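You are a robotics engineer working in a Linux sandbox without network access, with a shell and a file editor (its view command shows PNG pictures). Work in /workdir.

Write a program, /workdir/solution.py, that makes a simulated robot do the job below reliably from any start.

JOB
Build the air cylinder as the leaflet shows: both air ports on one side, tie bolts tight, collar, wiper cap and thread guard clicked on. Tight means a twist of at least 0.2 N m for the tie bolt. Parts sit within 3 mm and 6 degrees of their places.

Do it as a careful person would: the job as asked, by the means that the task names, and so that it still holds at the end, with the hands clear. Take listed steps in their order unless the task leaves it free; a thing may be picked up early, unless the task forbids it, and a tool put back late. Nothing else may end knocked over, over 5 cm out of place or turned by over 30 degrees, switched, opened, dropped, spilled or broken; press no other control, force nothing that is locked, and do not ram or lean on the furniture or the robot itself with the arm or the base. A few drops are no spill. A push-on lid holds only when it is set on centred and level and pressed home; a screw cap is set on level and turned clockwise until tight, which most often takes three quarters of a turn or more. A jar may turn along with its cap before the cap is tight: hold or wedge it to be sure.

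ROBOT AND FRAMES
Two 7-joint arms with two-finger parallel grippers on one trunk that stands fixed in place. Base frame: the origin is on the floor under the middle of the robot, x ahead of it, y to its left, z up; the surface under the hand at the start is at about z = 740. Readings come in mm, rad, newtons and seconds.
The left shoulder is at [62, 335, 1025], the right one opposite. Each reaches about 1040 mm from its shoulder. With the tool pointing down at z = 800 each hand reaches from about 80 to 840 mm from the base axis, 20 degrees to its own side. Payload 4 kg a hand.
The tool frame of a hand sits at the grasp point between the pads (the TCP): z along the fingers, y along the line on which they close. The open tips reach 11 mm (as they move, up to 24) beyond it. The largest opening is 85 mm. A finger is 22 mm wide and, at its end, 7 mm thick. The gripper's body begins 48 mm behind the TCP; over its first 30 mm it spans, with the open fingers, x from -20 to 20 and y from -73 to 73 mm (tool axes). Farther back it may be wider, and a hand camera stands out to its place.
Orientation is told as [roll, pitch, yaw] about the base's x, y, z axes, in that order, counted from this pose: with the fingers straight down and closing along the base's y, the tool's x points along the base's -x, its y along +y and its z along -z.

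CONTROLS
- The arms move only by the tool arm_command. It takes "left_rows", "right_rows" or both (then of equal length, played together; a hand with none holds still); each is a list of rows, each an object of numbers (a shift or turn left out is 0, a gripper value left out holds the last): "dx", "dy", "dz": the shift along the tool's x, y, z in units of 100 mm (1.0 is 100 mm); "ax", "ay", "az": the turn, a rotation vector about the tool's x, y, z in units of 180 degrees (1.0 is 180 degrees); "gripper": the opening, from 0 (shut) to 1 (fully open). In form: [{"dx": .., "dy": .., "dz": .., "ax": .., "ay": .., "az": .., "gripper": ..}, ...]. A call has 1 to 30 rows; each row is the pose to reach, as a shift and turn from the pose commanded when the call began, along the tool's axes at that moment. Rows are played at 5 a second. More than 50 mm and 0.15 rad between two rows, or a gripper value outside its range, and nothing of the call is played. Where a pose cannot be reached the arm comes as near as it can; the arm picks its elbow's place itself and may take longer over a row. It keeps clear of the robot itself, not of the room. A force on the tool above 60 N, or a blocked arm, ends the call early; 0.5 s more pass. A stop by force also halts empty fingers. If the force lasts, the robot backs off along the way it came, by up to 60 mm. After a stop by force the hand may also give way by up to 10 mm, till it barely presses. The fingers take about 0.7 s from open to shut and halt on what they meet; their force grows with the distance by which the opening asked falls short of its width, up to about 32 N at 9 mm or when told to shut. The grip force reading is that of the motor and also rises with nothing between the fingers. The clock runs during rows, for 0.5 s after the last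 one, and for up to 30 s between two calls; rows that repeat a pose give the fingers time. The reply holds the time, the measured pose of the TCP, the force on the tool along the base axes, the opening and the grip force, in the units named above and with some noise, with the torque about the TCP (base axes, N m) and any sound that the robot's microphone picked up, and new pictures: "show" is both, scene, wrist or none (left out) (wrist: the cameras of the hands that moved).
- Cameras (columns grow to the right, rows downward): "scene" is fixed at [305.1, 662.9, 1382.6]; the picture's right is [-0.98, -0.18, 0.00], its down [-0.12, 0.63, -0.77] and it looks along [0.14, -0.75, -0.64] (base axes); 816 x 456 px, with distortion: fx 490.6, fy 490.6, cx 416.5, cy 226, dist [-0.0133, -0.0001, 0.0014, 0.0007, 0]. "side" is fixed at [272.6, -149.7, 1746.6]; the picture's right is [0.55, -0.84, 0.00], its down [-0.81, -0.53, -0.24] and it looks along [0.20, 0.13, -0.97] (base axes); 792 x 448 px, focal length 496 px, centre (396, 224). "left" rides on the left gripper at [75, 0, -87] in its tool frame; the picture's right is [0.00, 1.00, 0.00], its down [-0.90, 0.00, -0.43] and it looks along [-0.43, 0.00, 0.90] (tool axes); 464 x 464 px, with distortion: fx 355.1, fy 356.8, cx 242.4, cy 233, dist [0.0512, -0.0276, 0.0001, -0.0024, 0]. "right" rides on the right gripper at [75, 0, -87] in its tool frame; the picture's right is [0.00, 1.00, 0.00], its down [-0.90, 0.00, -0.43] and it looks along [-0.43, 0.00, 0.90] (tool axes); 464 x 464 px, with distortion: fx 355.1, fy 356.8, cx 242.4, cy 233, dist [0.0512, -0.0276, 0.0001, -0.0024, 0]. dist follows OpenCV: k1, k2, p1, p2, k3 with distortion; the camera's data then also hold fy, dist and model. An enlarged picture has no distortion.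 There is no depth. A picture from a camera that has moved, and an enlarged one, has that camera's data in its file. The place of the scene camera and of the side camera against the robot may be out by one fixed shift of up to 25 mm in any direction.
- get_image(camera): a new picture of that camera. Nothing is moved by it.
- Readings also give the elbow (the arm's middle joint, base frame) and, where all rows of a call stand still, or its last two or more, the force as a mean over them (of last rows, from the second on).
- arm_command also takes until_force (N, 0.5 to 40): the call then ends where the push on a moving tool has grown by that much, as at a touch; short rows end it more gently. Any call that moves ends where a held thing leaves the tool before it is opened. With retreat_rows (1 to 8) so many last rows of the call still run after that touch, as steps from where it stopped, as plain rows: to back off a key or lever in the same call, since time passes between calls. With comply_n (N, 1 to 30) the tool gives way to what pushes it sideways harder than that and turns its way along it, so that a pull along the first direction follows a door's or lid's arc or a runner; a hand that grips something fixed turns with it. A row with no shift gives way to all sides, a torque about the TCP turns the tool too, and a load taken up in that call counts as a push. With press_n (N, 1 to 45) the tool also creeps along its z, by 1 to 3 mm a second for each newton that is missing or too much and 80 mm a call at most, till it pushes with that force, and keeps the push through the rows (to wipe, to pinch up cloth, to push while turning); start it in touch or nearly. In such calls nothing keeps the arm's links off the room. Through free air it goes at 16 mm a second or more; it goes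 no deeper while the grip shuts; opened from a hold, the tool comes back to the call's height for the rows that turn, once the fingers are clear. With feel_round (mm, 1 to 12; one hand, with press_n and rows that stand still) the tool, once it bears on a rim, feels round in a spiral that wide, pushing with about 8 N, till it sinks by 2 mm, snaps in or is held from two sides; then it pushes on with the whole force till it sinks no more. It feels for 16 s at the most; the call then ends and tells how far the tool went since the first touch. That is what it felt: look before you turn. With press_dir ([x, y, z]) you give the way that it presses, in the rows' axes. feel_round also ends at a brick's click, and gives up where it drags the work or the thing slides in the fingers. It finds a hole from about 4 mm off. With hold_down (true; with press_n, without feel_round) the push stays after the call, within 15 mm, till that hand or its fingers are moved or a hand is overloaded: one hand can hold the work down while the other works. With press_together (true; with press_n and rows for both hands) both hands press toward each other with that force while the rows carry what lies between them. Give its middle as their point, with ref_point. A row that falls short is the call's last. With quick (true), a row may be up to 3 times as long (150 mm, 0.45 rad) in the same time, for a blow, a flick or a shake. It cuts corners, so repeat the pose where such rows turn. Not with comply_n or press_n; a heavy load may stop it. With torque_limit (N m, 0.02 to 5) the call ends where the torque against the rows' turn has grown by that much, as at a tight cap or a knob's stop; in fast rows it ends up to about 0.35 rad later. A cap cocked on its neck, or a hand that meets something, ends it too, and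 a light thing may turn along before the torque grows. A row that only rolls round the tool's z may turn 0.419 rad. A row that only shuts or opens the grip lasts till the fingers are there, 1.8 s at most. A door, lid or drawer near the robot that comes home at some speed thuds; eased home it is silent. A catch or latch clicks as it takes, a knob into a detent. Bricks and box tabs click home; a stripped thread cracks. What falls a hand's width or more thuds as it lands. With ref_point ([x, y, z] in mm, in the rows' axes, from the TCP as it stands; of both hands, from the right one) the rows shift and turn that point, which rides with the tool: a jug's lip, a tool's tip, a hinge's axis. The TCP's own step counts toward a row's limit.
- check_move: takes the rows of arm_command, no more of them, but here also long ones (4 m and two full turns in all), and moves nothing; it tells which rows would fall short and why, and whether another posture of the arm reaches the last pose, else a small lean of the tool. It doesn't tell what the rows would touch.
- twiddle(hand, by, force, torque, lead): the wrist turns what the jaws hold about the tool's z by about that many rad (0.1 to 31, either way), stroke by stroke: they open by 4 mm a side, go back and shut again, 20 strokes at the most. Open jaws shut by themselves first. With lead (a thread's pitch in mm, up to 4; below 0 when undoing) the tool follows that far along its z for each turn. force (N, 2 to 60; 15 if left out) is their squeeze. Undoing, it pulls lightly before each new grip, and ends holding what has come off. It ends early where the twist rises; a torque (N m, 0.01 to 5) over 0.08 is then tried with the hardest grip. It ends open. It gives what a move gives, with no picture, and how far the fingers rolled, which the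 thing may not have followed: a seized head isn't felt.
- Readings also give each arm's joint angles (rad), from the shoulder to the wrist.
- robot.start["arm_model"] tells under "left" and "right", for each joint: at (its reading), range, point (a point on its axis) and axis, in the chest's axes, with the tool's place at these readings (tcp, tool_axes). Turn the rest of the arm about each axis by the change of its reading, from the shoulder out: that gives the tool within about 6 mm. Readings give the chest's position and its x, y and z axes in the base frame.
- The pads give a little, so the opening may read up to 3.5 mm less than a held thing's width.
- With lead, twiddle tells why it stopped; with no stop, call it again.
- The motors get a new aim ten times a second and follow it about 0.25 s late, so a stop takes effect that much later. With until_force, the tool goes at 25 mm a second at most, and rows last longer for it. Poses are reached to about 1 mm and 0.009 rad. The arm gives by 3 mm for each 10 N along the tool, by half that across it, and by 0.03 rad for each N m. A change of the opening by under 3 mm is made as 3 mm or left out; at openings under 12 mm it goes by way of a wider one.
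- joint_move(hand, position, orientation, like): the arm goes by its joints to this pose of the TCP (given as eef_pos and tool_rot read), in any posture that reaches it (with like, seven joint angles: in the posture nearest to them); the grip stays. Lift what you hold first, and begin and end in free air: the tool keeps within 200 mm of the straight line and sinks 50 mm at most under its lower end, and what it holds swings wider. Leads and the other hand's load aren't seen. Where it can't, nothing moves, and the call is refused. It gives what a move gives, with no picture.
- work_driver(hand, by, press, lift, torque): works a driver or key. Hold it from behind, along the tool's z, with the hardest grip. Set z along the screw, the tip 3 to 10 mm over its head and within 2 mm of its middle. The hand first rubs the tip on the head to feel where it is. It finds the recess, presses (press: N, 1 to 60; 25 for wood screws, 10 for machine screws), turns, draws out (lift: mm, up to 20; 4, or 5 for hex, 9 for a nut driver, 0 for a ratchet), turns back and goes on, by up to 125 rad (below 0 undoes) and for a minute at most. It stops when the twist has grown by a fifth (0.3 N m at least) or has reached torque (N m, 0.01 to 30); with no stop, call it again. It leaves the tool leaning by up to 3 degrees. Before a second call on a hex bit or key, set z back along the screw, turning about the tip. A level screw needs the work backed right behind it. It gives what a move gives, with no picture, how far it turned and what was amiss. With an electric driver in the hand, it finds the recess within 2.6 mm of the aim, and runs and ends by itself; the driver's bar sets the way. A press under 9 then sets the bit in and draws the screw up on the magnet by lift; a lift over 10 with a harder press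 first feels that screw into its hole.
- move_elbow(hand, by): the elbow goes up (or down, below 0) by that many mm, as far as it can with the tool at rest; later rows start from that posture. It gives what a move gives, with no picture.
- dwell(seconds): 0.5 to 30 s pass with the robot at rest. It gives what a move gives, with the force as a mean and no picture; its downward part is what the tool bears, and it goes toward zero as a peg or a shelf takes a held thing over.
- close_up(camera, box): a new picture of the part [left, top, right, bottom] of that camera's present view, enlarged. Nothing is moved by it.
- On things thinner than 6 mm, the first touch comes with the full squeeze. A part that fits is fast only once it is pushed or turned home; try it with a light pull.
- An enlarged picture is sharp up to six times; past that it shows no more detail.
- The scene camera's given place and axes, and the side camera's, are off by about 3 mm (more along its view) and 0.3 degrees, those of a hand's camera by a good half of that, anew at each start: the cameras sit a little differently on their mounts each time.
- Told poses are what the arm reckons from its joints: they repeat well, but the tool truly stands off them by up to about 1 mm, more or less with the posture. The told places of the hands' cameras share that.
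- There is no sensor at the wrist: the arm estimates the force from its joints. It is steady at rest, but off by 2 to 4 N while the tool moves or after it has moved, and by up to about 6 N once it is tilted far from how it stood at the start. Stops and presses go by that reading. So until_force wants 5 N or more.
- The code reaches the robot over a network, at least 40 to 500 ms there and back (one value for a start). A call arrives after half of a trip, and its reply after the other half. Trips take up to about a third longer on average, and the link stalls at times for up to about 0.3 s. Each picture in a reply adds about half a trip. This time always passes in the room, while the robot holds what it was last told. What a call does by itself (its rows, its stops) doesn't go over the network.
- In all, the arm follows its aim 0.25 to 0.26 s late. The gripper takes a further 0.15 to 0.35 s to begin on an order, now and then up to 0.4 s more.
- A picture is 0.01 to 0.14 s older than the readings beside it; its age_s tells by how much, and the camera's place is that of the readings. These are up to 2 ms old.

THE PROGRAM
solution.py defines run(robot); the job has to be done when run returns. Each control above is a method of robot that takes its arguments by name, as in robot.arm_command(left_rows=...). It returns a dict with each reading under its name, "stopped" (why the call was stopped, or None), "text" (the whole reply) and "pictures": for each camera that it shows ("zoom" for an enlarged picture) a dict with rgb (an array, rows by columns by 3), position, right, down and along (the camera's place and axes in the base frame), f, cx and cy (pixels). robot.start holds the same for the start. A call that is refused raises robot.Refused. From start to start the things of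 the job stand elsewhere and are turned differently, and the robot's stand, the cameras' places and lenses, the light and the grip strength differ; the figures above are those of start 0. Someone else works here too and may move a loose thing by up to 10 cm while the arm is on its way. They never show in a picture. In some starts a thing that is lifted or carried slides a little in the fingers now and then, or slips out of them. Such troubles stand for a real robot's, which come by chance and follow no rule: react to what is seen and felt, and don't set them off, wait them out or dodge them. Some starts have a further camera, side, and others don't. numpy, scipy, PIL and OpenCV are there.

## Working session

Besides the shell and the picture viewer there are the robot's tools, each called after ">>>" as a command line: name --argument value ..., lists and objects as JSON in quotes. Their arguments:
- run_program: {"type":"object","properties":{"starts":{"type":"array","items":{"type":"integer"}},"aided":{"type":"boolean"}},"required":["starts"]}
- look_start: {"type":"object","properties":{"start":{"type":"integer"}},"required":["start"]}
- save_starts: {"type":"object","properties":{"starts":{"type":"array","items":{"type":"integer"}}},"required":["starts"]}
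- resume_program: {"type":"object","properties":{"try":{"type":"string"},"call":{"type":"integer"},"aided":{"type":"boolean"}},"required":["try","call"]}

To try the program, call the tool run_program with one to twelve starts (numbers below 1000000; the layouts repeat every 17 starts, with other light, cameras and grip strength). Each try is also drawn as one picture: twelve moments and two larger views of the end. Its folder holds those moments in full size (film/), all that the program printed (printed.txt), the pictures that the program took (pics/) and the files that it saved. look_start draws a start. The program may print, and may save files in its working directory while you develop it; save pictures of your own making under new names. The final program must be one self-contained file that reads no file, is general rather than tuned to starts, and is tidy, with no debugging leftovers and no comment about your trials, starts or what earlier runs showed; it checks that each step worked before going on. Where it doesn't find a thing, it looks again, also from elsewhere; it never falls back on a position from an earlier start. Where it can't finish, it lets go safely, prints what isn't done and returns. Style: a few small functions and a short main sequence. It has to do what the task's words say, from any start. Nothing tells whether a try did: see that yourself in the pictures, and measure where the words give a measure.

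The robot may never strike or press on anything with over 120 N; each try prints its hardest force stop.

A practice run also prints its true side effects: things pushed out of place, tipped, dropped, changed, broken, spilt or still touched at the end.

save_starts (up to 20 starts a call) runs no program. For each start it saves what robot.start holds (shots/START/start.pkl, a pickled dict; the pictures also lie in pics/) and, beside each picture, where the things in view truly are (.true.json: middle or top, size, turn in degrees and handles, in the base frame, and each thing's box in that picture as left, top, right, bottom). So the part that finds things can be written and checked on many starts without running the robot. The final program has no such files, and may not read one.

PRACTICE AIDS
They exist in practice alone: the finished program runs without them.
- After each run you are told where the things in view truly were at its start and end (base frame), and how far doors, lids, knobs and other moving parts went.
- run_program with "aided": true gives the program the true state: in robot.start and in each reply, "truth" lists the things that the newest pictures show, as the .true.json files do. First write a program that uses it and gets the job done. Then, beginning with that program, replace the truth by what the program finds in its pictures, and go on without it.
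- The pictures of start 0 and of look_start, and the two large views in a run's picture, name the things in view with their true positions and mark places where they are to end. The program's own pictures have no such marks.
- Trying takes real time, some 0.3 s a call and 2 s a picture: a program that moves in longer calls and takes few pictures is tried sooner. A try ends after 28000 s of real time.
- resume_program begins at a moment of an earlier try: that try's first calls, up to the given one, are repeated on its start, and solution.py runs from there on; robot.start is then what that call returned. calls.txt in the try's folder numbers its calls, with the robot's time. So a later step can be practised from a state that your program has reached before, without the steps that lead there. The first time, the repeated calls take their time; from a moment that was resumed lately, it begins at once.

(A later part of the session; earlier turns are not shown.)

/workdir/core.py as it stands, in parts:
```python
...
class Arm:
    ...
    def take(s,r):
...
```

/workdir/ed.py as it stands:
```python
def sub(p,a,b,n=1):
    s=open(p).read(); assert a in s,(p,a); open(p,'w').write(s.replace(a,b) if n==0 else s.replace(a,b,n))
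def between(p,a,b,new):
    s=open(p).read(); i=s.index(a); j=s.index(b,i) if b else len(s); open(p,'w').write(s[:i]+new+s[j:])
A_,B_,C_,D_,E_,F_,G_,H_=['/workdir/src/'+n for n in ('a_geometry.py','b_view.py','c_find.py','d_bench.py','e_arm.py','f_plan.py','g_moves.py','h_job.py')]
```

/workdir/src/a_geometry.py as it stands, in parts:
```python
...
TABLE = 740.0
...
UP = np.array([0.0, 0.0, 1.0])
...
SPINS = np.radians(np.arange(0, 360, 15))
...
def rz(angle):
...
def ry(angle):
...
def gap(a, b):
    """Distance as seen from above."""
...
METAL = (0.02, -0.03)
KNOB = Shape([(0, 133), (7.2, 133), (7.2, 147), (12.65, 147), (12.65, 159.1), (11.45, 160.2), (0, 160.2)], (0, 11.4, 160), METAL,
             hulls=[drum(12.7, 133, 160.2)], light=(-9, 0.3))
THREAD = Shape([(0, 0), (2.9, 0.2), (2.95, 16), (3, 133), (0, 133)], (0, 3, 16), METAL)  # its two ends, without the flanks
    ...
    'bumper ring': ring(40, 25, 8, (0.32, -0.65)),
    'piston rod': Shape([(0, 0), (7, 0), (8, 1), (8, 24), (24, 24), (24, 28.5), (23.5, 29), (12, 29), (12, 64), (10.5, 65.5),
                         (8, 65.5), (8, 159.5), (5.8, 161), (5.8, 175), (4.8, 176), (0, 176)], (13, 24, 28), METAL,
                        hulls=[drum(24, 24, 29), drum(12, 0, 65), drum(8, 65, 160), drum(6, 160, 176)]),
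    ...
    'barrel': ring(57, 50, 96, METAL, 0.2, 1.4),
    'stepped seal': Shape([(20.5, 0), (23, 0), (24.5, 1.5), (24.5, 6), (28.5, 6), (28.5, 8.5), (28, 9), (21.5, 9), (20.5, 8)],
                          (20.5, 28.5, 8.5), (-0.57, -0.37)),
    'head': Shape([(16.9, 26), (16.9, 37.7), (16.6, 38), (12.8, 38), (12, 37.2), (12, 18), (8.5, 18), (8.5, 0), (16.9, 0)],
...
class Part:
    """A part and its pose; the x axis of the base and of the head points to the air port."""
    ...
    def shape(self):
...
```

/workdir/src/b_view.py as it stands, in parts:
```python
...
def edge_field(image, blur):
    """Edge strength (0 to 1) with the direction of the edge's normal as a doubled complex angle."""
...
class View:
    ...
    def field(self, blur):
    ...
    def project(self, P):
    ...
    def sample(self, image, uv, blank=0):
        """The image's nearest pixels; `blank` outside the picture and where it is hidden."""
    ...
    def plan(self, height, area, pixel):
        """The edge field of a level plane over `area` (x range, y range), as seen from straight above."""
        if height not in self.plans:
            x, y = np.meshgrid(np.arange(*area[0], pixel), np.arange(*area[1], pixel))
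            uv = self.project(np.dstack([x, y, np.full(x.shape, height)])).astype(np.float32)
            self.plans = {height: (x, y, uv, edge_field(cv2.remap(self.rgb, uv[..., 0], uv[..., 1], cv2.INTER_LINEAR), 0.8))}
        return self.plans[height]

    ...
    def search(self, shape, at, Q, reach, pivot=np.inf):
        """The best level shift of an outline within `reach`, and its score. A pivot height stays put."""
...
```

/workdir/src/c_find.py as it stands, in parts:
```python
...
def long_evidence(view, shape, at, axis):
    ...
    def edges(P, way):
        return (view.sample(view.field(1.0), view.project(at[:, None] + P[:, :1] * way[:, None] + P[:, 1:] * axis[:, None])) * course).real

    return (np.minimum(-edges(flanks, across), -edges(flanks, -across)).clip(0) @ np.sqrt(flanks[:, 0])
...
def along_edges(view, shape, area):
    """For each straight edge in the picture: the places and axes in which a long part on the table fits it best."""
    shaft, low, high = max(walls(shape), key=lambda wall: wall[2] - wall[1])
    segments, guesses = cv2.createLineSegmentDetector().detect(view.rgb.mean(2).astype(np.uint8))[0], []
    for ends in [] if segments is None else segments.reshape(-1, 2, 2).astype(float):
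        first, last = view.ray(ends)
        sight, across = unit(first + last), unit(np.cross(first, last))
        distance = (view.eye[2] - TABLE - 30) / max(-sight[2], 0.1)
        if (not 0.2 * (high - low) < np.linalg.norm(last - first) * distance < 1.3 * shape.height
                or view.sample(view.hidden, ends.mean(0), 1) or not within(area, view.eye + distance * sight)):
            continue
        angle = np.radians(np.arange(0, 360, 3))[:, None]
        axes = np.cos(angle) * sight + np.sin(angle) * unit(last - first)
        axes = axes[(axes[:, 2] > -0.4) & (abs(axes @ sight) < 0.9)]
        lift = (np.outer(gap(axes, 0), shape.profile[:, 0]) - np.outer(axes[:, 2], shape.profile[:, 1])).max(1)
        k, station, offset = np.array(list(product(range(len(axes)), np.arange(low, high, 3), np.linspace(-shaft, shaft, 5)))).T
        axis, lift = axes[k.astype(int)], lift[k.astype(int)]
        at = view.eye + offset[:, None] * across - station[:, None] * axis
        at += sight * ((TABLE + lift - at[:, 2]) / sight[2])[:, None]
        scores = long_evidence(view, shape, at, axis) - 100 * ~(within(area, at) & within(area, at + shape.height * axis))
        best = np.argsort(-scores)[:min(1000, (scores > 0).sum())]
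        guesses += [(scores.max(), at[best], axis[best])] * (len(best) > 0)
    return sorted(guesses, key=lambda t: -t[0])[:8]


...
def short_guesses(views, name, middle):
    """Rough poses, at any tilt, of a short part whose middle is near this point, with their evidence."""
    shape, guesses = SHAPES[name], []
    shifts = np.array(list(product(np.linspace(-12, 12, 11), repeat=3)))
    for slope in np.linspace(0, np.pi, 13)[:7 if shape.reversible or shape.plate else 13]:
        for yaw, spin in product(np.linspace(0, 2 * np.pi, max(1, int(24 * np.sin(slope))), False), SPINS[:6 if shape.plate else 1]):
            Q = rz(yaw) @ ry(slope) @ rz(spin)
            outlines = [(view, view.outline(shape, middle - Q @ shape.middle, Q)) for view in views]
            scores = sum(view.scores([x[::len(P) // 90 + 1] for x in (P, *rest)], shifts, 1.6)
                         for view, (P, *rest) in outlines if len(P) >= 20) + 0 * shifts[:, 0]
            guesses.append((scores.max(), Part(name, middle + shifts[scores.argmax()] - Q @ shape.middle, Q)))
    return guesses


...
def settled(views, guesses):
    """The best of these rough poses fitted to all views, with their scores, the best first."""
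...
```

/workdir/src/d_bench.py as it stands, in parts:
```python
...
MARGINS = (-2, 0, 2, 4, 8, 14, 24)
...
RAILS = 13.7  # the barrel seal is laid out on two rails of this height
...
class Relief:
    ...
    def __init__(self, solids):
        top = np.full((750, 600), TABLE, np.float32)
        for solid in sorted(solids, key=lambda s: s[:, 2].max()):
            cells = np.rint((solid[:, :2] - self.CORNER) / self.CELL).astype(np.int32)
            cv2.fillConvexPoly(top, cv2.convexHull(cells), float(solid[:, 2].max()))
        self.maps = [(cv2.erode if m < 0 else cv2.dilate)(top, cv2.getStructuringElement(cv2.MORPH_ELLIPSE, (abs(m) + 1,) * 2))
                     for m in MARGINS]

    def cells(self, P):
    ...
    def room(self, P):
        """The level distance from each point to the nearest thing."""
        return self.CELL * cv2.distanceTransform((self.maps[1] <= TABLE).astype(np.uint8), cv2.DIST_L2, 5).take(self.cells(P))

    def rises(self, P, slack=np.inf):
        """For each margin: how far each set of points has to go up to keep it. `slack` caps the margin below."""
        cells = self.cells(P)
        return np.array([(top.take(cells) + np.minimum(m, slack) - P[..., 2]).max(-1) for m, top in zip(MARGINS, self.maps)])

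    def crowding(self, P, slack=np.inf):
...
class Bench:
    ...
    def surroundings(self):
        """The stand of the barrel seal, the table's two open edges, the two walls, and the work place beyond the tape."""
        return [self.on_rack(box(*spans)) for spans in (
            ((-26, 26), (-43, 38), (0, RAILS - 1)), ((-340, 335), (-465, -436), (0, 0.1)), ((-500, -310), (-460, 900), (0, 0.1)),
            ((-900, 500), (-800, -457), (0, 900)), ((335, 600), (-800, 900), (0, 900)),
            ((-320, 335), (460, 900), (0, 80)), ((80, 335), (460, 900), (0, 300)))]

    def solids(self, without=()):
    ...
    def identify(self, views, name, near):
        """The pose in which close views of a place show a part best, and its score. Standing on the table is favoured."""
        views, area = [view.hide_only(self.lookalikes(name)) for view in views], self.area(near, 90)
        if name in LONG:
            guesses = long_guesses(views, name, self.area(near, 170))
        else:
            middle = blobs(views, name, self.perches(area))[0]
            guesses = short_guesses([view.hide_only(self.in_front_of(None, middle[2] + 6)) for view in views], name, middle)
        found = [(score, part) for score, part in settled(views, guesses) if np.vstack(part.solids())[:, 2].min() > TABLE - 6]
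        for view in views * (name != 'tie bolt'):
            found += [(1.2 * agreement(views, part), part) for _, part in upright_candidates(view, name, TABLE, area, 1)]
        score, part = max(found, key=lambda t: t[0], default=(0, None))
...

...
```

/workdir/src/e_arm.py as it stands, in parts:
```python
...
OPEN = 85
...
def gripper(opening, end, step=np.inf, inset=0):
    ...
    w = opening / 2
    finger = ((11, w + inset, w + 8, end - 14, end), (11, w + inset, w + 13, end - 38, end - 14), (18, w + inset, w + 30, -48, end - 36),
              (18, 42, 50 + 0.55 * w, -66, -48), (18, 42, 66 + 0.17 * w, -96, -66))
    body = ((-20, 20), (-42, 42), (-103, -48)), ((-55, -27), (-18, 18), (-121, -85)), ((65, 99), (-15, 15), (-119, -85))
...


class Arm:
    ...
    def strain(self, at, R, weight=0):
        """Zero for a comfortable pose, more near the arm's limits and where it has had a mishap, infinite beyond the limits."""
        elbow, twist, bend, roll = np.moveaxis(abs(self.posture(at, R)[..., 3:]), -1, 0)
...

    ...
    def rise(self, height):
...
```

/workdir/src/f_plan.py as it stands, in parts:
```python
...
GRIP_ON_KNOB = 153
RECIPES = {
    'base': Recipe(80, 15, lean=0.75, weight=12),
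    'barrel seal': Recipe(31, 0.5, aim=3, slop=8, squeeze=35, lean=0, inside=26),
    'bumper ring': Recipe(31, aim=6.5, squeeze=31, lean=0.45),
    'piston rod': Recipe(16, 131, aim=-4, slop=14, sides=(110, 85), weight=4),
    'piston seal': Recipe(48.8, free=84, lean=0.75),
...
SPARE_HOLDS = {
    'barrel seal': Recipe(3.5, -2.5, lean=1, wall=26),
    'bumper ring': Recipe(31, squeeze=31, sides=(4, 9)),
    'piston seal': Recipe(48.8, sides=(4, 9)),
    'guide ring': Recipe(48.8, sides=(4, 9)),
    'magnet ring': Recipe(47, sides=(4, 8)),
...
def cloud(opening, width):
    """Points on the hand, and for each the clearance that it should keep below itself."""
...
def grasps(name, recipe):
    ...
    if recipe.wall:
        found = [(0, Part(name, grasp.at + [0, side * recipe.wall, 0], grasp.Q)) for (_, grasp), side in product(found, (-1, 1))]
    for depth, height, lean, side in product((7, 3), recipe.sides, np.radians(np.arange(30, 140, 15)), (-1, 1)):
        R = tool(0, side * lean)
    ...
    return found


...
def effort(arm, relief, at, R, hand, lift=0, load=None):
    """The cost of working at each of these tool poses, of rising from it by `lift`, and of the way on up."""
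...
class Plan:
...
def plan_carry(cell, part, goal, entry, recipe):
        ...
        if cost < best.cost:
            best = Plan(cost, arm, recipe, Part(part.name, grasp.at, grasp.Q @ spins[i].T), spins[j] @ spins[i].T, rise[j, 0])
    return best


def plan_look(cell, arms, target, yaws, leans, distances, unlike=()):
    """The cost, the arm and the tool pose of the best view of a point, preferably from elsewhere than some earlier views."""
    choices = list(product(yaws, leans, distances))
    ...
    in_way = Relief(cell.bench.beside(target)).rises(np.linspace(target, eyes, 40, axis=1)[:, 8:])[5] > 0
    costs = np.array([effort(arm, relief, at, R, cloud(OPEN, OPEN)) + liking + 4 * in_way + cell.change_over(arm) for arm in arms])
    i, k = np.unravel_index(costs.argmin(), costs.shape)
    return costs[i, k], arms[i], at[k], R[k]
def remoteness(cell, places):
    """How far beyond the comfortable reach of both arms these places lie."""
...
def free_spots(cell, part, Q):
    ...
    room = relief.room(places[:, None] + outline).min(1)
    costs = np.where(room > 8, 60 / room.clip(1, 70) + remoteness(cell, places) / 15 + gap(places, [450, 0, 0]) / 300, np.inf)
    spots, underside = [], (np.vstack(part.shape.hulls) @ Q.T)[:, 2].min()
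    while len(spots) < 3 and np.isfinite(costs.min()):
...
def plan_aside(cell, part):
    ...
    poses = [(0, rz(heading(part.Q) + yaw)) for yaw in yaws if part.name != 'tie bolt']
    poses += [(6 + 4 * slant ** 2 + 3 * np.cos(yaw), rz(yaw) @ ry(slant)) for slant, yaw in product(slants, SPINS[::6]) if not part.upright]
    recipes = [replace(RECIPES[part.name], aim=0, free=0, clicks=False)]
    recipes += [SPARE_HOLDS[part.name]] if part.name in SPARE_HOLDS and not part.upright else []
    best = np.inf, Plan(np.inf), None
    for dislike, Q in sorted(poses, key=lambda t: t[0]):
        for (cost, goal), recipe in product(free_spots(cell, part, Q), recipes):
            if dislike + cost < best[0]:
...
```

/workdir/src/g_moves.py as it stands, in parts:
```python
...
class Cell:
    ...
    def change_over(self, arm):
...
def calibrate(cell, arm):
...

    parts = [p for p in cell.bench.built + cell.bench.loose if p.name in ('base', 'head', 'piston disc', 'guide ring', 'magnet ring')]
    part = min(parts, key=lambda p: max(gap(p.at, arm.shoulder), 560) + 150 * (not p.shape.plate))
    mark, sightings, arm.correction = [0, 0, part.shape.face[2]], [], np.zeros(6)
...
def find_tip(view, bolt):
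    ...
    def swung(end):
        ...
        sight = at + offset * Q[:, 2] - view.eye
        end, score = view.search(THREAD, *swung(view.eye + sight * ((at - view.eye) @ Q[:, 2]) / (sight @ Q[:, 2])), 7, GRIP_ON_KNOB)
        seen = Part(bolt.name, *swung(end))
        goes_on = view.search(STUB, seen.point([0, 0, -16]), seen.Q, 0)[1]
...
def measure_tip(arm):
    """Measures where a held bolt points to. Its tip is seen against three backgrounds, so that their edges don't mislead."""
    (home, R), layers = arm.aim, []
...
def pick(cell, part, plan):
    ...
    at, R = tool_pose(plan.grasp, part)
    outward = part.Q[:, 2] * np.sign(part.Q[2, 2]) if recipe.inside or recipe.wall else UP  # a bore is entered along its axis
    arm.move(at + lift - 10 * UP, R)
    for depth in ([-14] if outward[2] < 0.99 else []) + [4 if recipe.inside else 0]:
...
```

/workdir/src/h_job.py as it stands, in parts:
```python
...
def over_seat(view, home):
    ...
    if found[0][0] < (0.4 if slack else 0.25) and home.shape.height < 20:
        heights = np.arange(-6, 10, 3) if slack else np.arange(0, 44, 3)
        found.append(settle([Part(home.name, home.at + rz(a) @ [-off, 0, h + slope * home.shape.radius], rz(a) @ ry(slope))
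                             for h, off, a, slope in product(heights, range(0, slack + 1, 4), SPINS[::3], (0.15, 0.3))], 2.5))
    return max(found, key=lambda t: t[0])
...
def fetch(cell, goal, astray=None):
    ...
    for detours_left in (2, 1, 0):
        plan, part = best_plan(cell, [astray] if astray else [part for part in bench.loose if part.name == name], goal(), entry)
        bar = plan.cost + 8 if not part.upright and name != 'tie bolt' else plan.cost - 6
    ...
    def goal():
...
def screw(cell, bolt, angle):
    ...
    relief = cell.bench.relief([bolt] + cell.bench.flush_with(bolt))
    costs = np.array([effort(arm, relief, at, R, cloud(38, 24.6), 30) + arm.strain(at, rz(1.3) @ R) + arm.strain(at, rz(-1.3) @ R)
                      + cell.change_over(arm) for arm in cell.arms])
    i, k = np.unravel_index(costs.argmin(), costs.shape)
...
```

```bash
cd /workdir; python3 - <<'EOF'
from ed import *
sub(A_, "(11.45, 160.2), (0, 160.2)], (0, 11.4, 160), METAL,\n             hulls=", "(11.45, 160.2), (0, 160.2)],\n             (0, 11.4, 160), METAL, hulls=")
sub(A_, "(12, 64), (10.5, 65.5),\n                         (8, 65.5),", "(12, 64),\n                         (10.5, 65.5), (8, 65.5),")
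sub(A_, "(28, 9), (21.5, 9), (20.5, 8)],\n                          (20.5, 28.5, 8.5),", "(28, 9), (21.5, 9),\n                           (20.5, 8)], (20.5, 28.5, 8.5),")
sub(B_, "            self.plans = {height: (x, y, uv, edge_field(cv2.remap(self.rgb, uv[..., 0], uv[..., 1], cv2.INTER_LINEAR), 0.8))}\n",
 "            image = cv2.remap(self.rgb, uv[..., 0], uv[..., 1], cv2.INTER_LINEAR)\n            self.plans = {height: (x, y, uv, edge_field(image, 0.8))}\n")
sub(C_, "        return (view.sample(view.field(1.0), view.project(at[:, None] + P[:, :1] * way[:, None] + P[:, 1:] * axis[:, None])) * course).real\n",
 "        uv = view.project(at[:, None] + P[:, :1] * way[:, None] + P[:, 1:] * axis[:, None])\n        return (view.sample(view.field(1.0), uv) * course).real\n")
sub(C_, "        k, station, offset = np.array(list(product(range(len(axes)), np.arange(low, high, 3), np.linspace(-shaft, shaft, 5)))).T\n",
 "        choices = product(range(len(axes)), np.arange(low, high, 3), np.linspace(-shaft, shaft, 5))\n        k, station, offset = np.array(list(choices)).T\n")
sub(C_, "        for yaw, spin in product(np.linspace(0, 2 * np.pi, max(1, int(24 * np.sin(slope))), False), SPINS[:6 if shape.plate else 1]):\n",
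 "        yaws = np.linspace(0, 2 * np.pi, max(1, int(24 * np.sin(slope))), False)\n        for yaw, spin in product(yaws, SPINS[:6 if shape.plate else 1]):\n")
sub(D_, """        self.maps = [(cv2.erode if m < 0 else cv2.dilate)(top, cv2.getStructuringElement(cv2.MORPH_ELLIPSE, (abs(m) + 1,) * 2))
                     for m in MARGINS]
""", """        discs = [cv2.getStructuringElement(cv2.MORPH_ELLIPSE, (abs(m) + 1,) * 2) for m in MARGINS]
        self.maps = [(cv2.erode if m < 0 else cv2.dilate)(top, disc) for m, disc in zip(MARGINS, discs)]
""")
sub(D_, "        return self.CELL * cv2.distanceTransform((self.maps[1] <= TABLE).astype(np.uint8), cv2.DIST_L2, 5).take(self.cells(P))\n",
 "        free = (self.maps[1] <= TABLE).astype(np.uint8)\n        return self.CELL * cv2.distanceTransform(free, cv2.DIST_L2, 5).take(self.cells(P))\n")
sub(D_, """        cells = self.cells(P)
        return np.array([(top.take(cells) + np.minimum(m, slack) - P[..., 2]).max(-1) for m, top in zip(MARGINS, self.maps)])
""", """        cells, z = self.cells(P), P[..., 2]
        return np.array([(top.take(cells) + np.minimum(m, slack) - z).max(-1) for m, top in zip(MARGINS, self.maps)])
""")
sub(D_, """            ((-26, 26), (-43, 38), (0, RAILS - 1)), ((-340, 335), (-465, -436), (0, 0.1)), ((-500, -310), (-460, 900), (0, 0.1)),
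""", """            ((-26, 26), (-43, 38), (0, RAILS - 1)),
            ((-340, 335), (-465, -436), (0, 0.1)), ((-500, -310), (-460, 900), (0, 0.1)),
""")
sub(D_, "        found = [(score, part) for score, part in settled(views, guesses) if np.vstack(part.solids())[:, 2].min() > TABLE - 6]\n",
 "        found = [c for c in settled(views, guesses) if np.vstack(c[1].solids())[:, 2].min() > TABLE - 6]\n")
sub(E_, """    finger = ((11, w + inset, w + 8, end - 14, end), (11, w + inset, w + 13, end - 38, end - 14), (18, w + inset, w + 30, -48, end - 36),
              (18, 42, 50""", """    finger = ((11, w + inset, w + 8, end - 14, end), (11, w + inset, w + 13, end - 38, end - 14),
              (18, w + inset, w + 30, -48, end - 36), (18, 42, 50""")
sub(E_, "Zero for a comfortable pose, more near the arm's limits and where it has had a mishap, infinite beyond the limits.", "Zero for a comfortable pose, more near the arm's limits or after a mishap there, infinite beyond the limits.")
sub(F_, "        found = [(0, Part(name, grasp.at + [0, side * recipe.wall, 0], grasp.Q)) for (_, grasp), side in product(found, (-1, 1))]\n",
 "        found = [(0, Part(name, grasp.at + [0, y, 0], grasp.Q)) for _, grasp in found for y in (-recipe.wall, recipe.wall)]\n")
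sub(F_, "            best = Plan(cost, arm, recipe, Part(part.name, grasp.at, grasp.Q @ spins[i].T), spins[j] @ spins[i].T, rise[j, 0])\n",
 "            held = Part(part.name, grasp.at, grasp.Q @ spins[i].T)\n            best = Plan(cost, arm, recipe, held, spins[j] @ spins[i].T, rise[j, 0])\n")
sub(F_, "The cost, the arm and the tool pose of the best view of a point, preferably from elsewhere than some earlier views.", "The cost, the arm and the tool pose of the best view of a point, preferably unlike some earlier views.")
sub(F_, "    costs = np.array([effort(arm, relief, at, R, cloud(OPEN, OPEN)) + liking + 4 * in_way + cell.change_over(arm) for arm in arms])\n",
 "    costs = liking + 4 * in_way + [effort(arm, relief, at, R, cloud(OPEN, OPEN)) + cell.change_over(arm) for arm in arms]\n")
sub(F_, "    costs = np.where(room > 8, 60 / room.clip(1, 70) + remoteness(cell, places) / 15 + gap(places, [450, 0, 0]) / 300, np.inf)\n",
 "    costs = 60 / room.clip(1, 70) + remoteness(cell, places) / 15 + gap(places, [450, 0, 0]) / 300\n    costs[room <= 8] = np.inf\n")
sub(F_, """    poses += [(6 + 4 * slant ** 2 + 3 * np.cos(yaw), rz(yaw) @ ry(slant)) for slant, yaw in product(slants, SPINS[::6]) if not part.upright]
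    recipes = [replace(RECIPES[part.name], aim=0, free=0, clicks=False)]
    recipes += [SPARE_HOLDS[part.name]] if part.name in SPARE_HOLDS and not part.upright else []
""", """    recipes = [replace(RECIPES[part.name], aim=0, free=0, clicks=False)]
    if not part.upright:
        poses += [(6 + 4 * slant ** 2 + 3 * np.cos(yaw), rz(yaw) @ ry(slant)) for slant, yaw in product(slants, SPINS[::6])]
        recipes += [SPARE_HOLDS[part.name]] if part.name in SPARE_HOLDS else []
""")
sub(G_, "    parts = [p for p in cell.bench.built + cell.bench.loose if p.name in ('base', 'head', 'piston disc', 'guide ring', 'magnet ring')]\n",
 "    names = 'base', 'head', 'piston disc', 'guide ring', 'magnet ring'\n    parts = [p for p in cell.bench.built + cell.bench.loose if p.name in names]\n")
sub(G_, "        end, score = view.search(THREAD, *swung(view.eye + sight * ((at - view.eye) @ Q[:, 2]) / (sight @ Q[:, 2])), 7, GRIP_ON_KNOB)\n",
 "        guess = view.eye + sight * ((at - view.eye) @ Q[:, 2]) / (sight @ Q[:, 2])\n        end, score = view.search(THREAD, *swung(guess), 7, GRIP_ON_KNOB)\n")
sub(G_, "Measures where a held bolt points to. Its tip is seen against three backgrounds, so that their edges don't mislead.", "Measures where a held bolt points to. Its tip is seen against three backgrounds, lest their edges mislead.")
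sub(G_, "    outward = part.Q[:, 2] * np.sign(part.Q[2, 2]) if recipe.inside or recipe.wall else UP  # a bore is entered along its axis\n",
 "    into_bore = recipe.inside or recipe.wall\n    outward = part.Q[:, 2] * np.sign(part.Q[2, 2]) if into_bore else UP\n")
sub(H_, """        heights = np.arange(-6, 10, 3) if slack else np.arange(0, 44, 3)
""", """        askew = product(range(-6, 10, 3) if slack else range(0, 44, 3), range(0, slack + 1, 4), SPINS[::3], (0.15, 0.3))
""")
sub(H_, "for h, off, a, slope in product(heights, range(0, slack + 1, 4), SPINS[::3], (0.15, 0.3))], 2.5))", "for h, off, a, slope in askew], 2.5))")
sub(H_, "[astray] if astray else [part for part in bench.loose if part.name == name], goal(), entry)", "[astray] if astray else [p for p in bench.loose if p.name == name], goal(), entry)")
sub(H_, """    costs = np.array([effort(arm, relief, at, R, cloud(38, 24.6), 30) + arm.strain(at, rz(1.3) @ R) + arm.strain(at, rz(-1.3) @ R)
                      + cell.change_over(arm) for arm in cell.arms])""", """    costs = np.array([effort(arm, relief, at, R, cloud(38, 24.6), 30) + cell.change_over(arm)
                      + arm.strain(at, rz(1.3) @ R) + arm.strain(at, rz(-1.3) @ R) for arm in cell.arms])""")
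EOF
awk 'length>124 {print FILENAME":"FNR": "length}' src/*.py; python3 t4.py 2>&1 | cut -c1-120 | head -4; python3 build.py
```

```text
src/a_geometry.py:163: 129
L0 base [447. 127.] rem 0 sea:l1.3 rin:l1.3/0.15 rod:r1.8/0.15 sea:r3.8/0.75 rin:r4.4/0.75 rin:l3.0/0.75 sea:r3.9/0.75 d
L1 base [450.  60.] rem 0 sea:r0.8 rin:l1.2/0.15 rod:r1.3/0.07 sea:r3.4/0.75 rin:r4.0/0.75 rin:l3.0/0.75 sea:r3.0/0.75 d
L2 base [539.  83.] rem 13 sea:r1.2 rin:r1.2 rod:r2.5/0.52 sea:l3.1/0.75 rin:r3.0/0.75 rin:l3.9/0.75 sea:r3.4/0.75 dis:l
L3 base [517.  12.] rem 0 sea:r1.3 rin:l0.6 rod:r0.7 sea:r3.0/0.75 rin:r3.0/0.75 rin:r3.9/0.75 sea:r3.0/0.75 dis:r1.6/0.
1937 lines
```

>>> run_program --starts '[100,101,102,103,104,105,106,108]'

```text
start 100: the program ran to its end; ended at 2518 s after 778 calls; force stops 0; side effects: none; picture: runs/047_start100/film.png
truly, at the start (base frame, mm): cylinder base middle [551.0, 29.0, 762.0], turned -90.0 degrees; barrel seal middle [715.0, -90.0, 755.0], turned -90.0 degrees; bumper ring middle [505.0, 153.0, 744.0], turned 32.0 degrees; piston rod middle [495.0, -228.0, 828.0], turned -156.0 degrees; piston seal middle [616.0, -88.0, 744.0], turned 159.0 degrees; guide ring middle [468.0, -379.0, 745.0], turned 161.0 degrees; magnet ring middle [657.0, 100.0, 744.0], turned -80.0 degrees; piston seal middle [644.0, 16.0, 744.0], turned 105.0 degrees; piston disc middle [724.0, 17.0, 744.0], turned 5.0 degrees; cylinder barrel middle [556.0, 232.0, 788.0], turned -12.0 degrees; stepped seal middle [422.0, 178.0, 745.0], turned -37.0 degrees; cylinder head middle [584.0, -333.0, 759.0], turned -100.0 degrees; guide bush middle [656.0, 161.0, 753.0], turned -60.0 degrees; tie bolt middle [716.0, -161.0, 826.0], turned -90.0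 degrees; tie bolt middle [716.0, -217.0, 826.0], turned -90.0 degrees; tie bolt middle [716.0, -273.0, 826.0], turned -90.0 degrees
truly, at the end (base frame, mm): cylinder base middle [555.0, 25.0, 762.0], turned -90.0 degrees; barrel seal middle [563.0, 26.0, 776.0], turned -135.0 degrees; bumper ring middle [563.0, 26.0, 784.0], turned -52.0 degrees; piston rod middle [564.0, 25.0, 852.0], turned -57.0 degrees; piston seal middle [564.0, 25.0, 798.0], turned -162.0 degrees; guide ring middle [563.0, 25.0, 808.0], turned -18.0 degrees; magnet ring middle [564.0, 25.0, 817.0], turned -95.0 degrees; piston seal middle [563.0, 25.0, 825.0], turned -135.0 degrees; piston disc middle [564.0, 25.0, 834.0], turned 38.0 degrees; cylinder barrel middle [563.0, 25.0, 826.0], turned -146.0 degrees; stepped seal middle [564.0, 25.0, 873.0], turned 22.0 degrees; cylinder head middle [556.0, 25.0, 890.0], turned -90.0 degrees; guide bush middle [564.0, 25.0, 905.0], turned -165.0 degrees; tie bolt middle [593.0, 55.0, 844.0], turned -40.0 degrees; tie bolt middle [533.0, -5.0, 844.0], turned -166.0 degrees; tie bolt middle [593.0, -5.0, 844.0], turned -5.0 degrees
[20#776] The cylinder is assembled.
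MB 383 t 2518.1 real 1632 calls 778

start 101: the program ran to its end; ended at 2526 s after 771 calls; force stops 0; side effects: none; picture: runs/047_start101/film.png
truly, at the start (base frame, mm): cylinder base middle [557.0, -6.0, 762.0], turned 179.0 degrees; barrel seal middle [665.0, -90.0, 755.0], turned -90.0 degrees; bumper ring middle [710.0, 132.0, 744.0], turned -137.0 degrees; piston rod middle [810.0, -404.0, 756.0], turned 81.0 degrees; piston seal middle [539.0, 122.0, 744.0], turned -74.0 degrees; guide ring middle [545.0, -179.0, 745.0], turned 94.0 degrees; magnet ring middle [635.0, 116.0, 744.0], turned -174.0 degrees; piston seal middle [445.0, -102.0, 744.0], turned -143.0 degrees; piston disc middle [406.0, -313.0, 744.0], turned 63.0 degrees; cylinder barrel middle [699.0, 29.0, 788.0], turned -76.0 degrees; stepped seal middle [447.0, 124.0, 745.0], turned 79.0 degrees; cylinder head middle [523.0, -320.0, 759.0], turned -115.0 degrees; guide bush middle [376.0, -8.0, 753.0], turned 178.0 degrees; tie bolt middle [666.0, -161.0, 826.0], turned -90.0 degrees; tie bolt middle [666.0, -217.0, 826.0], turned -90.0 degrees; tie bolt middle [666.0, -273.0, 826.0], turned -90.0 degrees
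truly, at the end (base frame, mm): cylinder base middle [559.0, -6.0, 762.0], turned 179.0 degrees; barrel seal middle [559.0, -15.0, 776.0], turned 45.0 degrees; bumper ring middle [559.0, -14.0, 784.0], turned -173.0 degrees; piston rod middle [559.0, -15.0, 852.0], turned 93.0 degrees; piston seal middle [559.0, -15.0, 798.0], turned -51.0 degrees; guide ring middle [559.0, -14.0, 808.0], turned 135.0 degrees; magnet ring middle [559.0, -15.0, 817.0], turned 167.0 degrees; piston seal middle [558.0, -15.0, 825.0], turned 171.0 degrees; piston disc middle [559.0, -15.0, 834.0], turned -26.0 degrees; cylinder barrel middle [558.0, -14.0, 826.0], turned -135.0 degrees; stepped seal middle [558.0, -15.0, 872.0], turned -146.0 degrees; cylinder head middle [558.0, -7.0, 890.0], turned 179.0 degrees; guide bush middle [558.0, -15.0, 905.0], turned -137.0 degrees; tie bolt middle [588.0, -45.0, 844.0], turned -178.0 degrees; tie bolt middle [529.0, 16.0, 844.0], turned 121.0 degrees; tie bolt middle [589.0, 15.0, 844.0], turned -94.0 degrees
[20#769] The cylinder is assembled.
MB 384 t 2525.7 real 1689 calls 771

start 102: the program ran to its end; ended at 3043 s after 1004 calls; force stops 0; side effects: none; picture: runs/047_start102/film.png
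truly, at the start (base frame, mm): cylinder base middle [439.0, 129.0, 762.0], turned -89.0 degrees; barrel seal middle [565.0, -40.0, 755.0], turned -90.0 degrees; bumper ring middle [342.0, 76.0, 744.0], turned -72.0 degrees; piston rod middle [309.0, -172.0, 828.0], turned -171.0 degrees; piston seal middle [372.0, -254.0, 744.0], turned -135.0 degrees; guide ring middle [477.0, -140.0, 745.0], turned -15.0 degrees; magnet ring middle [317.0, 264.0, 744.0], turned 68.0 degrees; piston seal middle [393.0, -172.0, 744.0], turned 82.0 degrees; piston disc middle [365.0, -69.0, 744.0], turned -164.0 degrees; cylinder barrel middle [508.0, 306.0, 788.0], turned 102.0 degrees; stepped seal middle [560.0, 150.0, 745.0], turned 162.0 degrees; cylinder head middle [414.0, -362.0, 759.0], turned 96.0 degrees; guide bush middle [652.0, -257.0, 753.0], turned 63.0 degrees; tie bolt middle [566.0, -111.0, 826.0], turned -90.0 degrees; tie bolt middle [566.0, -167.0, 826.0], turned -90.0 degrees; tie bolt middle [566.0, -223.0, 826.0], turned -90.0 degrees
truly, at the end (base frame, mm): cylinder base middle [442.0, 124.0, 762.0], turned -89.0 degrees; barrel seal middle [450.0, 124.0, 776.0], turned 76.0 degrees; bumper ring middle [450.0, 124.0, 784.0], turned -60.0 degrees; piston rod middle [450.0, 124.0, 852.0], turned -28.0 degrees; piston seal middle [450.0, 124.0, 825.0], turned 137.0 degrees; guide ring middle [450.0, 124.0, 808.0], turned 167.0 degrees; magnet ring middle [450.0, 123.0, 817.0], turned -141.0 degrees; piston seal middle [450.0, 124.0, 798.0], turned -35.0 degrees; piston disc middle [450.0, 124.0, 834.0], turned 7.0 degrees; cylinder barrel middle [450.0, 124.0, 826.0], turned -15.0 degrees; stepped seal middle [450.0, 124.0, 872.0], turned -78.0 degrees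; cylinder head middle [442.0, 124.0, 890.0], turned -89.0 degrees; guide bush middle [450.0, 124.0, 905.0], turned -102.0 degrees; tie bolt middle [479.0, 154.0, 844.0], turned -32.0 degrees; tie bolt middle [480.0, 94.0, 844.0], turned -146.0 degrees; tie bolt middle [420.0, 94.0, 844.0], turned -170.0 degrees
[2#101] Trouble: the bumper ring is not seen in the fingers
[2#167] Trouble: the bumper ring is not seen in the fingers
[2#233] Trouble: the bumper ring is not seen in the fingers
[8#491] Trouble: the piston disc slipped out of the fingers
[20#1002] The cylinder is assembled.
MB 384 t 3043.2 real 1780 calls 1004

start 103: the program ran to its end; ended at 2628 s after 805 calls; force stops 0; side effects: none; picture: runs/047_start103/film.png
truly, at the start (base frame, mm): cylinder base middle [443.0, 56.0, 762.0], turned -93.0 degrees; barrel seal middle [565.0, -40.0, 755.0], turned -90.0 degrees; bumper ring middle [445.0, 288.0, 744.0], turned -57.0 degrees; piston rod middle [734.0, -277.0, 828.0], turned 149.0 degrees; piston seal middle [304.0, -208.0, 744.0], turned -150.0 degrees; guide ring middle [454.0, -122.0, 745.0], turned -133.0 degrees; magnet ring middle [427.0, 171.0, 744.0], turned 165.0 degrees; piston seal middle [316.0, -46.0, 744.0], turned 158.0 degrees; piston disc middle [347.0, 59.0, 744.0], turned -172.0 degrees; cylinder barrel middle [588.0, 57.0, 788.0], turned -100.0 degrees; stepped seal middle [585.0, 157.0, 745.0], turned -107.0 degrees; cylinder head middle [421.0, -221.0, 759.0], turned -81.0 degrees; guide bush middle [489.0, -336.0, 753.0], turned -67.0 degrees; tie bolt middle [566.0, -111.0, 826.0], turned -90.0 degrees; tie bolt middle [566.0, -167.0, 826.0], turned -90.0 degrees; tie bolt middle [566.0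, -223.0, 826.0], turned -90.0 degrees
truly, at the end (base frame, mm): cylinder base middle [442.0, 55.0, 762.0], turned -92.0 degrees; barrel seal middle [450.0, 55.0, 776.0], turned 148.0 degrees; bumper ring middle [451.0, 55.0, 784.0], turned -51.0 degrees; piston rod middle [451.0, 55.0, 852.0], turned -169.0 degrees; piston seal middle [451.0, 55.0, 798.0], turned 40.0 degrees; guide ring middle [451.0, 55.0, 808.0], turned 27.0 degrees; magnet ring middle [451.0, 55.0, 817.0], turned 161.0 degrees; piston seal middle [451.0, 55.0, 825.0], turned 108.0 degrees; piston disc middle [451.0, 55.0, 834.0], turned 14.0 degrees; cylinder barrel middle [451.0, 55.0, 826.0], turned -101.0 degrees; stepped seal middle [451.0, 55.0, 872.0], turned -49.0 degrees; cylinder head middle [443.0, 55.0, 890.0], turned -92.0 degrees; guide bush middle [451.0, 55.0, 905.0], turned -70.0 degrees; tie bolt middle [421.0, 86.0, 844.0], turned -90.0 degrees; tie bolt middle [479.0, 24.0, 844.0], turned -85.0 degrees; tie bolt middle [481.0, 84.0, 844.0], turned -154.0 degrees
[2#100] Trouble: the bumper ring is not seen in the fingers
[20#803] The cylinder is assembled.
MB 380 t 2628.0 real 1635 calls 805

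start 104: the program ran to its end; ended at 2490 s after 745 calls; force stops 0; side effects: none; picture: runs/047_start104/film.png
truly, at the start (base frame, mm): cylinder base middle [531.0, 83.0, 762.0], turned -109.0 degrees; barrel seal middle [665.0, -40.0, 755.0], turned -90.0 degrees; bumper ring middle [424.0, 78.0, 744.0], turned -5.0 degrees; piston rod middle [862.0, -194.0, 828.0], turned -151.0 degrees; piston seal middle [414.0, 154.0, 744.0], turned 84.0 degrees; guide ring middle [428.0, -404.0, 745.0], turned -128.0 degrees; magnet ring middle [645.0, 109.0, 744.0], turned 115.0 degrees; piston seal middle [507.0, -51.0, 744.0], turned -41.0 degrees; piston disc middle [500.0, -147.0, 744.0], turned -54.0 degrees; cylinder barrel middle [631.0, 280.0, 788.0], turned 140.0 degrees; stepped seal middle [459.0, 284.0, 745.0], turned -76.0 degrees; cylinder head middle [509.0, -296.0, 759.0], turned -4.0 degrees; guide bush middle [726.0, -103.0, 753.0], turned 1.0 degrees; tie bolt middle [666.0, -111.0, 826.0], turned -90.0 degrees; tie bolt middle [666.0, -167.0, 826.0], turned -90.0 degrees; tie bolt middle [666.0, -223.0, 826.0], turned -90.0 degrees
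truly, at the end (base frame, mm): cylinder base middle [531.0, 84.0, 762.0], turned -109.0 degrees; barrel seal middle [538.0, 81.0, 776.0], turned 116.0 degrees; bumper ring middle [539.0, 81.0, 784.0], turned 15.0 degrees; piston rod middle [539.0, 81.0, 852.0], turned -34.0 degrees; piston seal middle [539.0, 81.0, 825.0], turned -70.0 degrees; guide ring middle [539.0, 81.0, 808.0], turned 65.0 degrees; magnet ring middle [539.0, 81.0, 817.0], turned 110.0 degrees; piston seal middle [539.0, 81.0, 798.0], turned -44.0 degrees; piston disc middle [539.0, 81.0, 834.0], turned 88.0 degrees; cylinder barrel middle [539.0, 81.0, 826.0], turned -121.0 degrees; stepped seal middle [539.0, 81.0, 873.0], turned -110.0 degrees; cylinder head middle [531.0, 83.0, 890.0], turned -109.0 degrees; guide bush middle [539.0, 81.0, 905.0], turned 72.0 degrees; tie bolt middle [576.0, 100.0, 844.0], turned -38.0 degrees; tie bolt middle [557.0, 43.0, 844.0], turned -127.0 degrees; tie bolt middle [520.0, 119.0, 844.0], turned -90.0 degrees
[20#743] The cylinder is assembled.
MB 382 t 2490.3 real 1616 calls 745

start 105: the program ran to its end; ended at 2574 s after 762 calls; force stops 0; side effects: none; picture: runs/047_start105/film.png
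truly, at the start (base frame, mm): cylinder base middle [509.0, 15.0, 762.0], turned -95.0 degrees; barrel seal middle [665.0, -140.0, 755.0], turned -90.0 degrees; bumper ring middle [592.0, 228.0, 744.0], turned 113.0 degrees; piston rod middle [497.0, -223.0, 828.0], turned -165.0 degrees; piston seal middle [465.0, -128.0, 744.0], turned -31.0 degrees; guide ring middle [515.0, -511.0, 745.0], turned -19.0 degrees; magnet ring middle [478.0, 186.0, 744.0], turned -40.0 degrees; piston seal middle [451.0, -416.0, 744.0], turned 68.0 degrees; piston disc middle [715.0, -45.0, 744.0], turned 91.0 degrees; cylinder barrel middle [403.0, 89.0, 788.0], turned 1.0 degrees; stepped seal middle [621.0, 69.0, 745.0], turned -179.0 degrees; cylinder head middle [801.0, -452.0, 759.0], turned -57.0 degrees; guide bush middle [604.0, -172.0, 753.0], turned -90.0 degrees; tie bolt middle [666.0, -211.0, 826.0], turned -90.0 degrees; tie bolt middle [666.0, -267.0, 826.0], turned -90.0 degrees; tie bolt middle [666.0, -323.0, 826.0], turned -90.0 degrees
truly, at the end (base frame, mm): cylinder base middle [509.0, 15.0, 762.0], turned -95.0 degrees; barrel seal middle [517.0, 14.0, 776.0], turned -140.0 degrees; bumper ring middle [518.0, 15.0, 784.0], turned 6.0 degrees; piston rod middle [518.0, 14.0, 852.0], turned -140.0 degrees; piston seal middle [518.0, 14.0, 825.0], turned -36.0 degrees; guide ring middle [518.0, 14.0, 808.0], turned -175.0 degrees; magnet ring middle [518.0, 14.0, 817.0], turned -74.0 degrees; piston seal middle [518.0, 14.0, 798.0], turned -87.0 degrees; piston disc middle [518.0, 15.0, 834.0], turned 57.0 degrees; cylinder barrel middle [518.0, 15.0, 826.0], turned -93.0 degrees; stepped seal middle [518.0, 14.0, 872.0], turned -155.0 degrees; cylinder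 head middle [510.0, 15.0, 890.0], turned -95.0 degrees; guide bush middle [518.0, 14.0, 905.0], turned -4.0 degrees; tie bolt middle [485.0, -13.0, 844.0], turned -160.0 degrees; tie bolt middle [550.0, 42.0, 844.0], turned -151.0 degrees; tie bolt middle [490.0, 47.0, 844.0], turned -173.0 degrees
[18#648] Trouble: the fingers missed the guide bush
[20#760] The cylinder is assembled.
MB 377 t 2573.7 real 1650 calls 762

start 106: the program ran to its end; ended at 2611 s after 826 calls; force stops 0; side effects: none; picture: runs/047_start106/film.png
truly, at the start (base frame, mm): cylinder base middle [511.0, 95.0, 762.0], turned -87.0 degrees; barrel seal middle [565.0, -40.0, 755.0], turned -90.0 degrees; bumper ring middle [408.0, 100.0, 744.0], turned 74.0 degrees; piston rod middle [652.0, -382.0, 828.0], turned -77.0 degrees; piston seal middle [443.0, -246.0, 744.0], turned -174.0 degrees; guide ring middle [708.0, -248.0, 745.0], turned -53.0 degrees; magnet ring middle [384.0, 309.0, 744.0], turned -19.0 degrees; piston seal middle [360.0, -102.0, 744.0], turned 129.0 degrees; piston disc middle [619.0, -42.0, 744.0], turned -139.0 degrees; cylinder barrel middle [455.0, -39.0, 788.0], turned 113.0 degrees; stepped seal middle [488.0, 236.0, 745.0], turned -136.0 degrees; cylinder head middle [337.0, -360.0, 759.0], turned -37.0 degrees; guide bush middle [388.0, -179.0, 753.0], turned -98.0 degrees; tie bolt middle [566.0, -111.0, 826.0], turned -90.0 degrees; tie bolt middle [566.0, -167.0, 826.0], turned -90.0 degrees; tie bolt middle [566.0, -223.0, 826.0], turned -90.0 degrees
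truly, at the end (base frame, mm): cylinder base middle [511.0, 95.0, 762.0], turned -87.0 degrees; barrel seal middle [519.0, 95.0, 776.0], turned -58.0 degrees; bumper ring middle [520.0, 95.0, 784.0], turned 91.0 degrees; piston rod middle [520.0, 96.0, 852.0], turned -29.0 degrees; piston seal middle [520.0, 96.0, 825.0], turned -9.0 degrees; guide ring middle [520.0, 96.0, 808.0], turned 129.0 degrees; magnet ring middle [520.0, 96.0, 817.0], turned 129.0 degrees; piston seal middle [520.0, 96.0, 798.0], turned -93.0 degrees; piston disc middle [520.0, 96.0, 834.0], turned -127.0 degrees; cylinder barrel middle [520.0, 96.0, 826.0], turned -122.0 degrees; stepped seal middle [520.0, 96.0, 872.0], turned 122.0 degrees; cylinder head middle [512.0, 95.0, 890.0], turned -87.0 degrees; guide bush middle [520.0, 95.0, 905.0], turned 10.0 degrees; tie bolt middle [548.0, 127.0, 844.0], turned -46.0 degrees; tie bolt middle [551.0, 67.0, 844.0], turned -156.0 degrees; tie bolt middle [491.0, 64.0, 844.0], turned -163.0 degrees
[6#204] Trouble: the fingers missed the magnet ring
[17#669] Trouble: the fingers do not get down round the knob
[20#824] The cylinder is assembled.
MB 370 t 2610.6 real 1731 calls 826

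start 108: the program ran to its end; ended at 2751 s after 857 calls; force stops 0; side effects: none; picture: runs/047_start108/film.png
truly, at the start (base frame, mm): cylinder base middle [616.0, -235.0, 762.0], turned -60.0 degrees; barrel seal middle [715.0, -40.0, 755.0], turned -90.0 degrees; bumper ring middle [491.0, 211.0, 744.0], turned -171.0 degrees; piston rod middle [697.0, -440.0, 812.0], turned 86.0 degrees; piston seal middle [474.0, 279.0, 744.0], turned -176.0 degrees; guide ring middle [827.0, -166.0, 745.0], turned 28.0 degrees; magnet ring middle [559.0, 294.0, 744.0], turned 78.0 degrees; piston seal middle [453.0, -362.0, 744.0], turned 173.0 degrees; piston disc middle [745.0, 94.0, 744.0], turned -77.0 degrees; cylinder barrel middle [738.0, 299.0, 788.0], turned -8.0 degrees; stepped seal middle [624.0, -2.0, 745.0], turned -37.0 degrees; cylinder head middle [461.0, -18.0, 759.0], turned -176.0 degrees; guide bush middle [750.0, 202.0, 753.0], turned 72.0 degrees; tie bolt middle [716.0, -111.0, 826.0], turned -90.0 degrees; tie bolt middle [716.0, -167.0, 826.0], turned -90.0 degrees; tie bolt middle [716.0, -223.0, 826.0], turned -90.0 degrees
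truly, at the end (base frame, mm): cylinder base middle [521.0, 97.0, 762.0], turned -60.0 degrees; barrel seal middle [529.0, 101.0, 776.0], turned 165.0 degrees; bumper ring middle [529.0, 101.0, 784.0], turned -81.0 degrees; piston rod middle [529.0, 101.0, 852.0], turned 151.0 degrees; piston seal middle [529.0, 101.0, 825.0], turned 168.0 degrees; guide ring middle [529.0, 101.0, 808.0], turned 57.0 degrees; magnet ring middle [528.0, 101.0, 817.0], turned 78.0 degrees; piston seal middle [529.0, 101.0, 798.0], turned 22.0 degrees; piston disc middle [529.0, 101.0, 834.0], turned -30.0 degrees; cylinder barrel middle [529.0, 101.0, 826.0], turned -97.0 degrees; stepped seal middle [529.0, 100.0, 873.0], turned -98.0 degrees; cylinder head middle [522.0, 96.0, 890.0], turned -60.0 degrees; guide bush middle [529.0, 101.0, 905.0], turned 27.0 degrees; tie bolt middle [540.0, 142.0, 844.0], turned -119.0 degrees; tie bolt middle [517.0, 60.0, 844.0], turned -143.0 degrees; tie bolt middle [569.0, 89.0, 844.0], turned 136.0 degrees
[7#300] Trouble: the piston seal is not where it was
[20#855] The cylinder is assembled.
MB 368 t 2750.9 real 1710 calls 857
```

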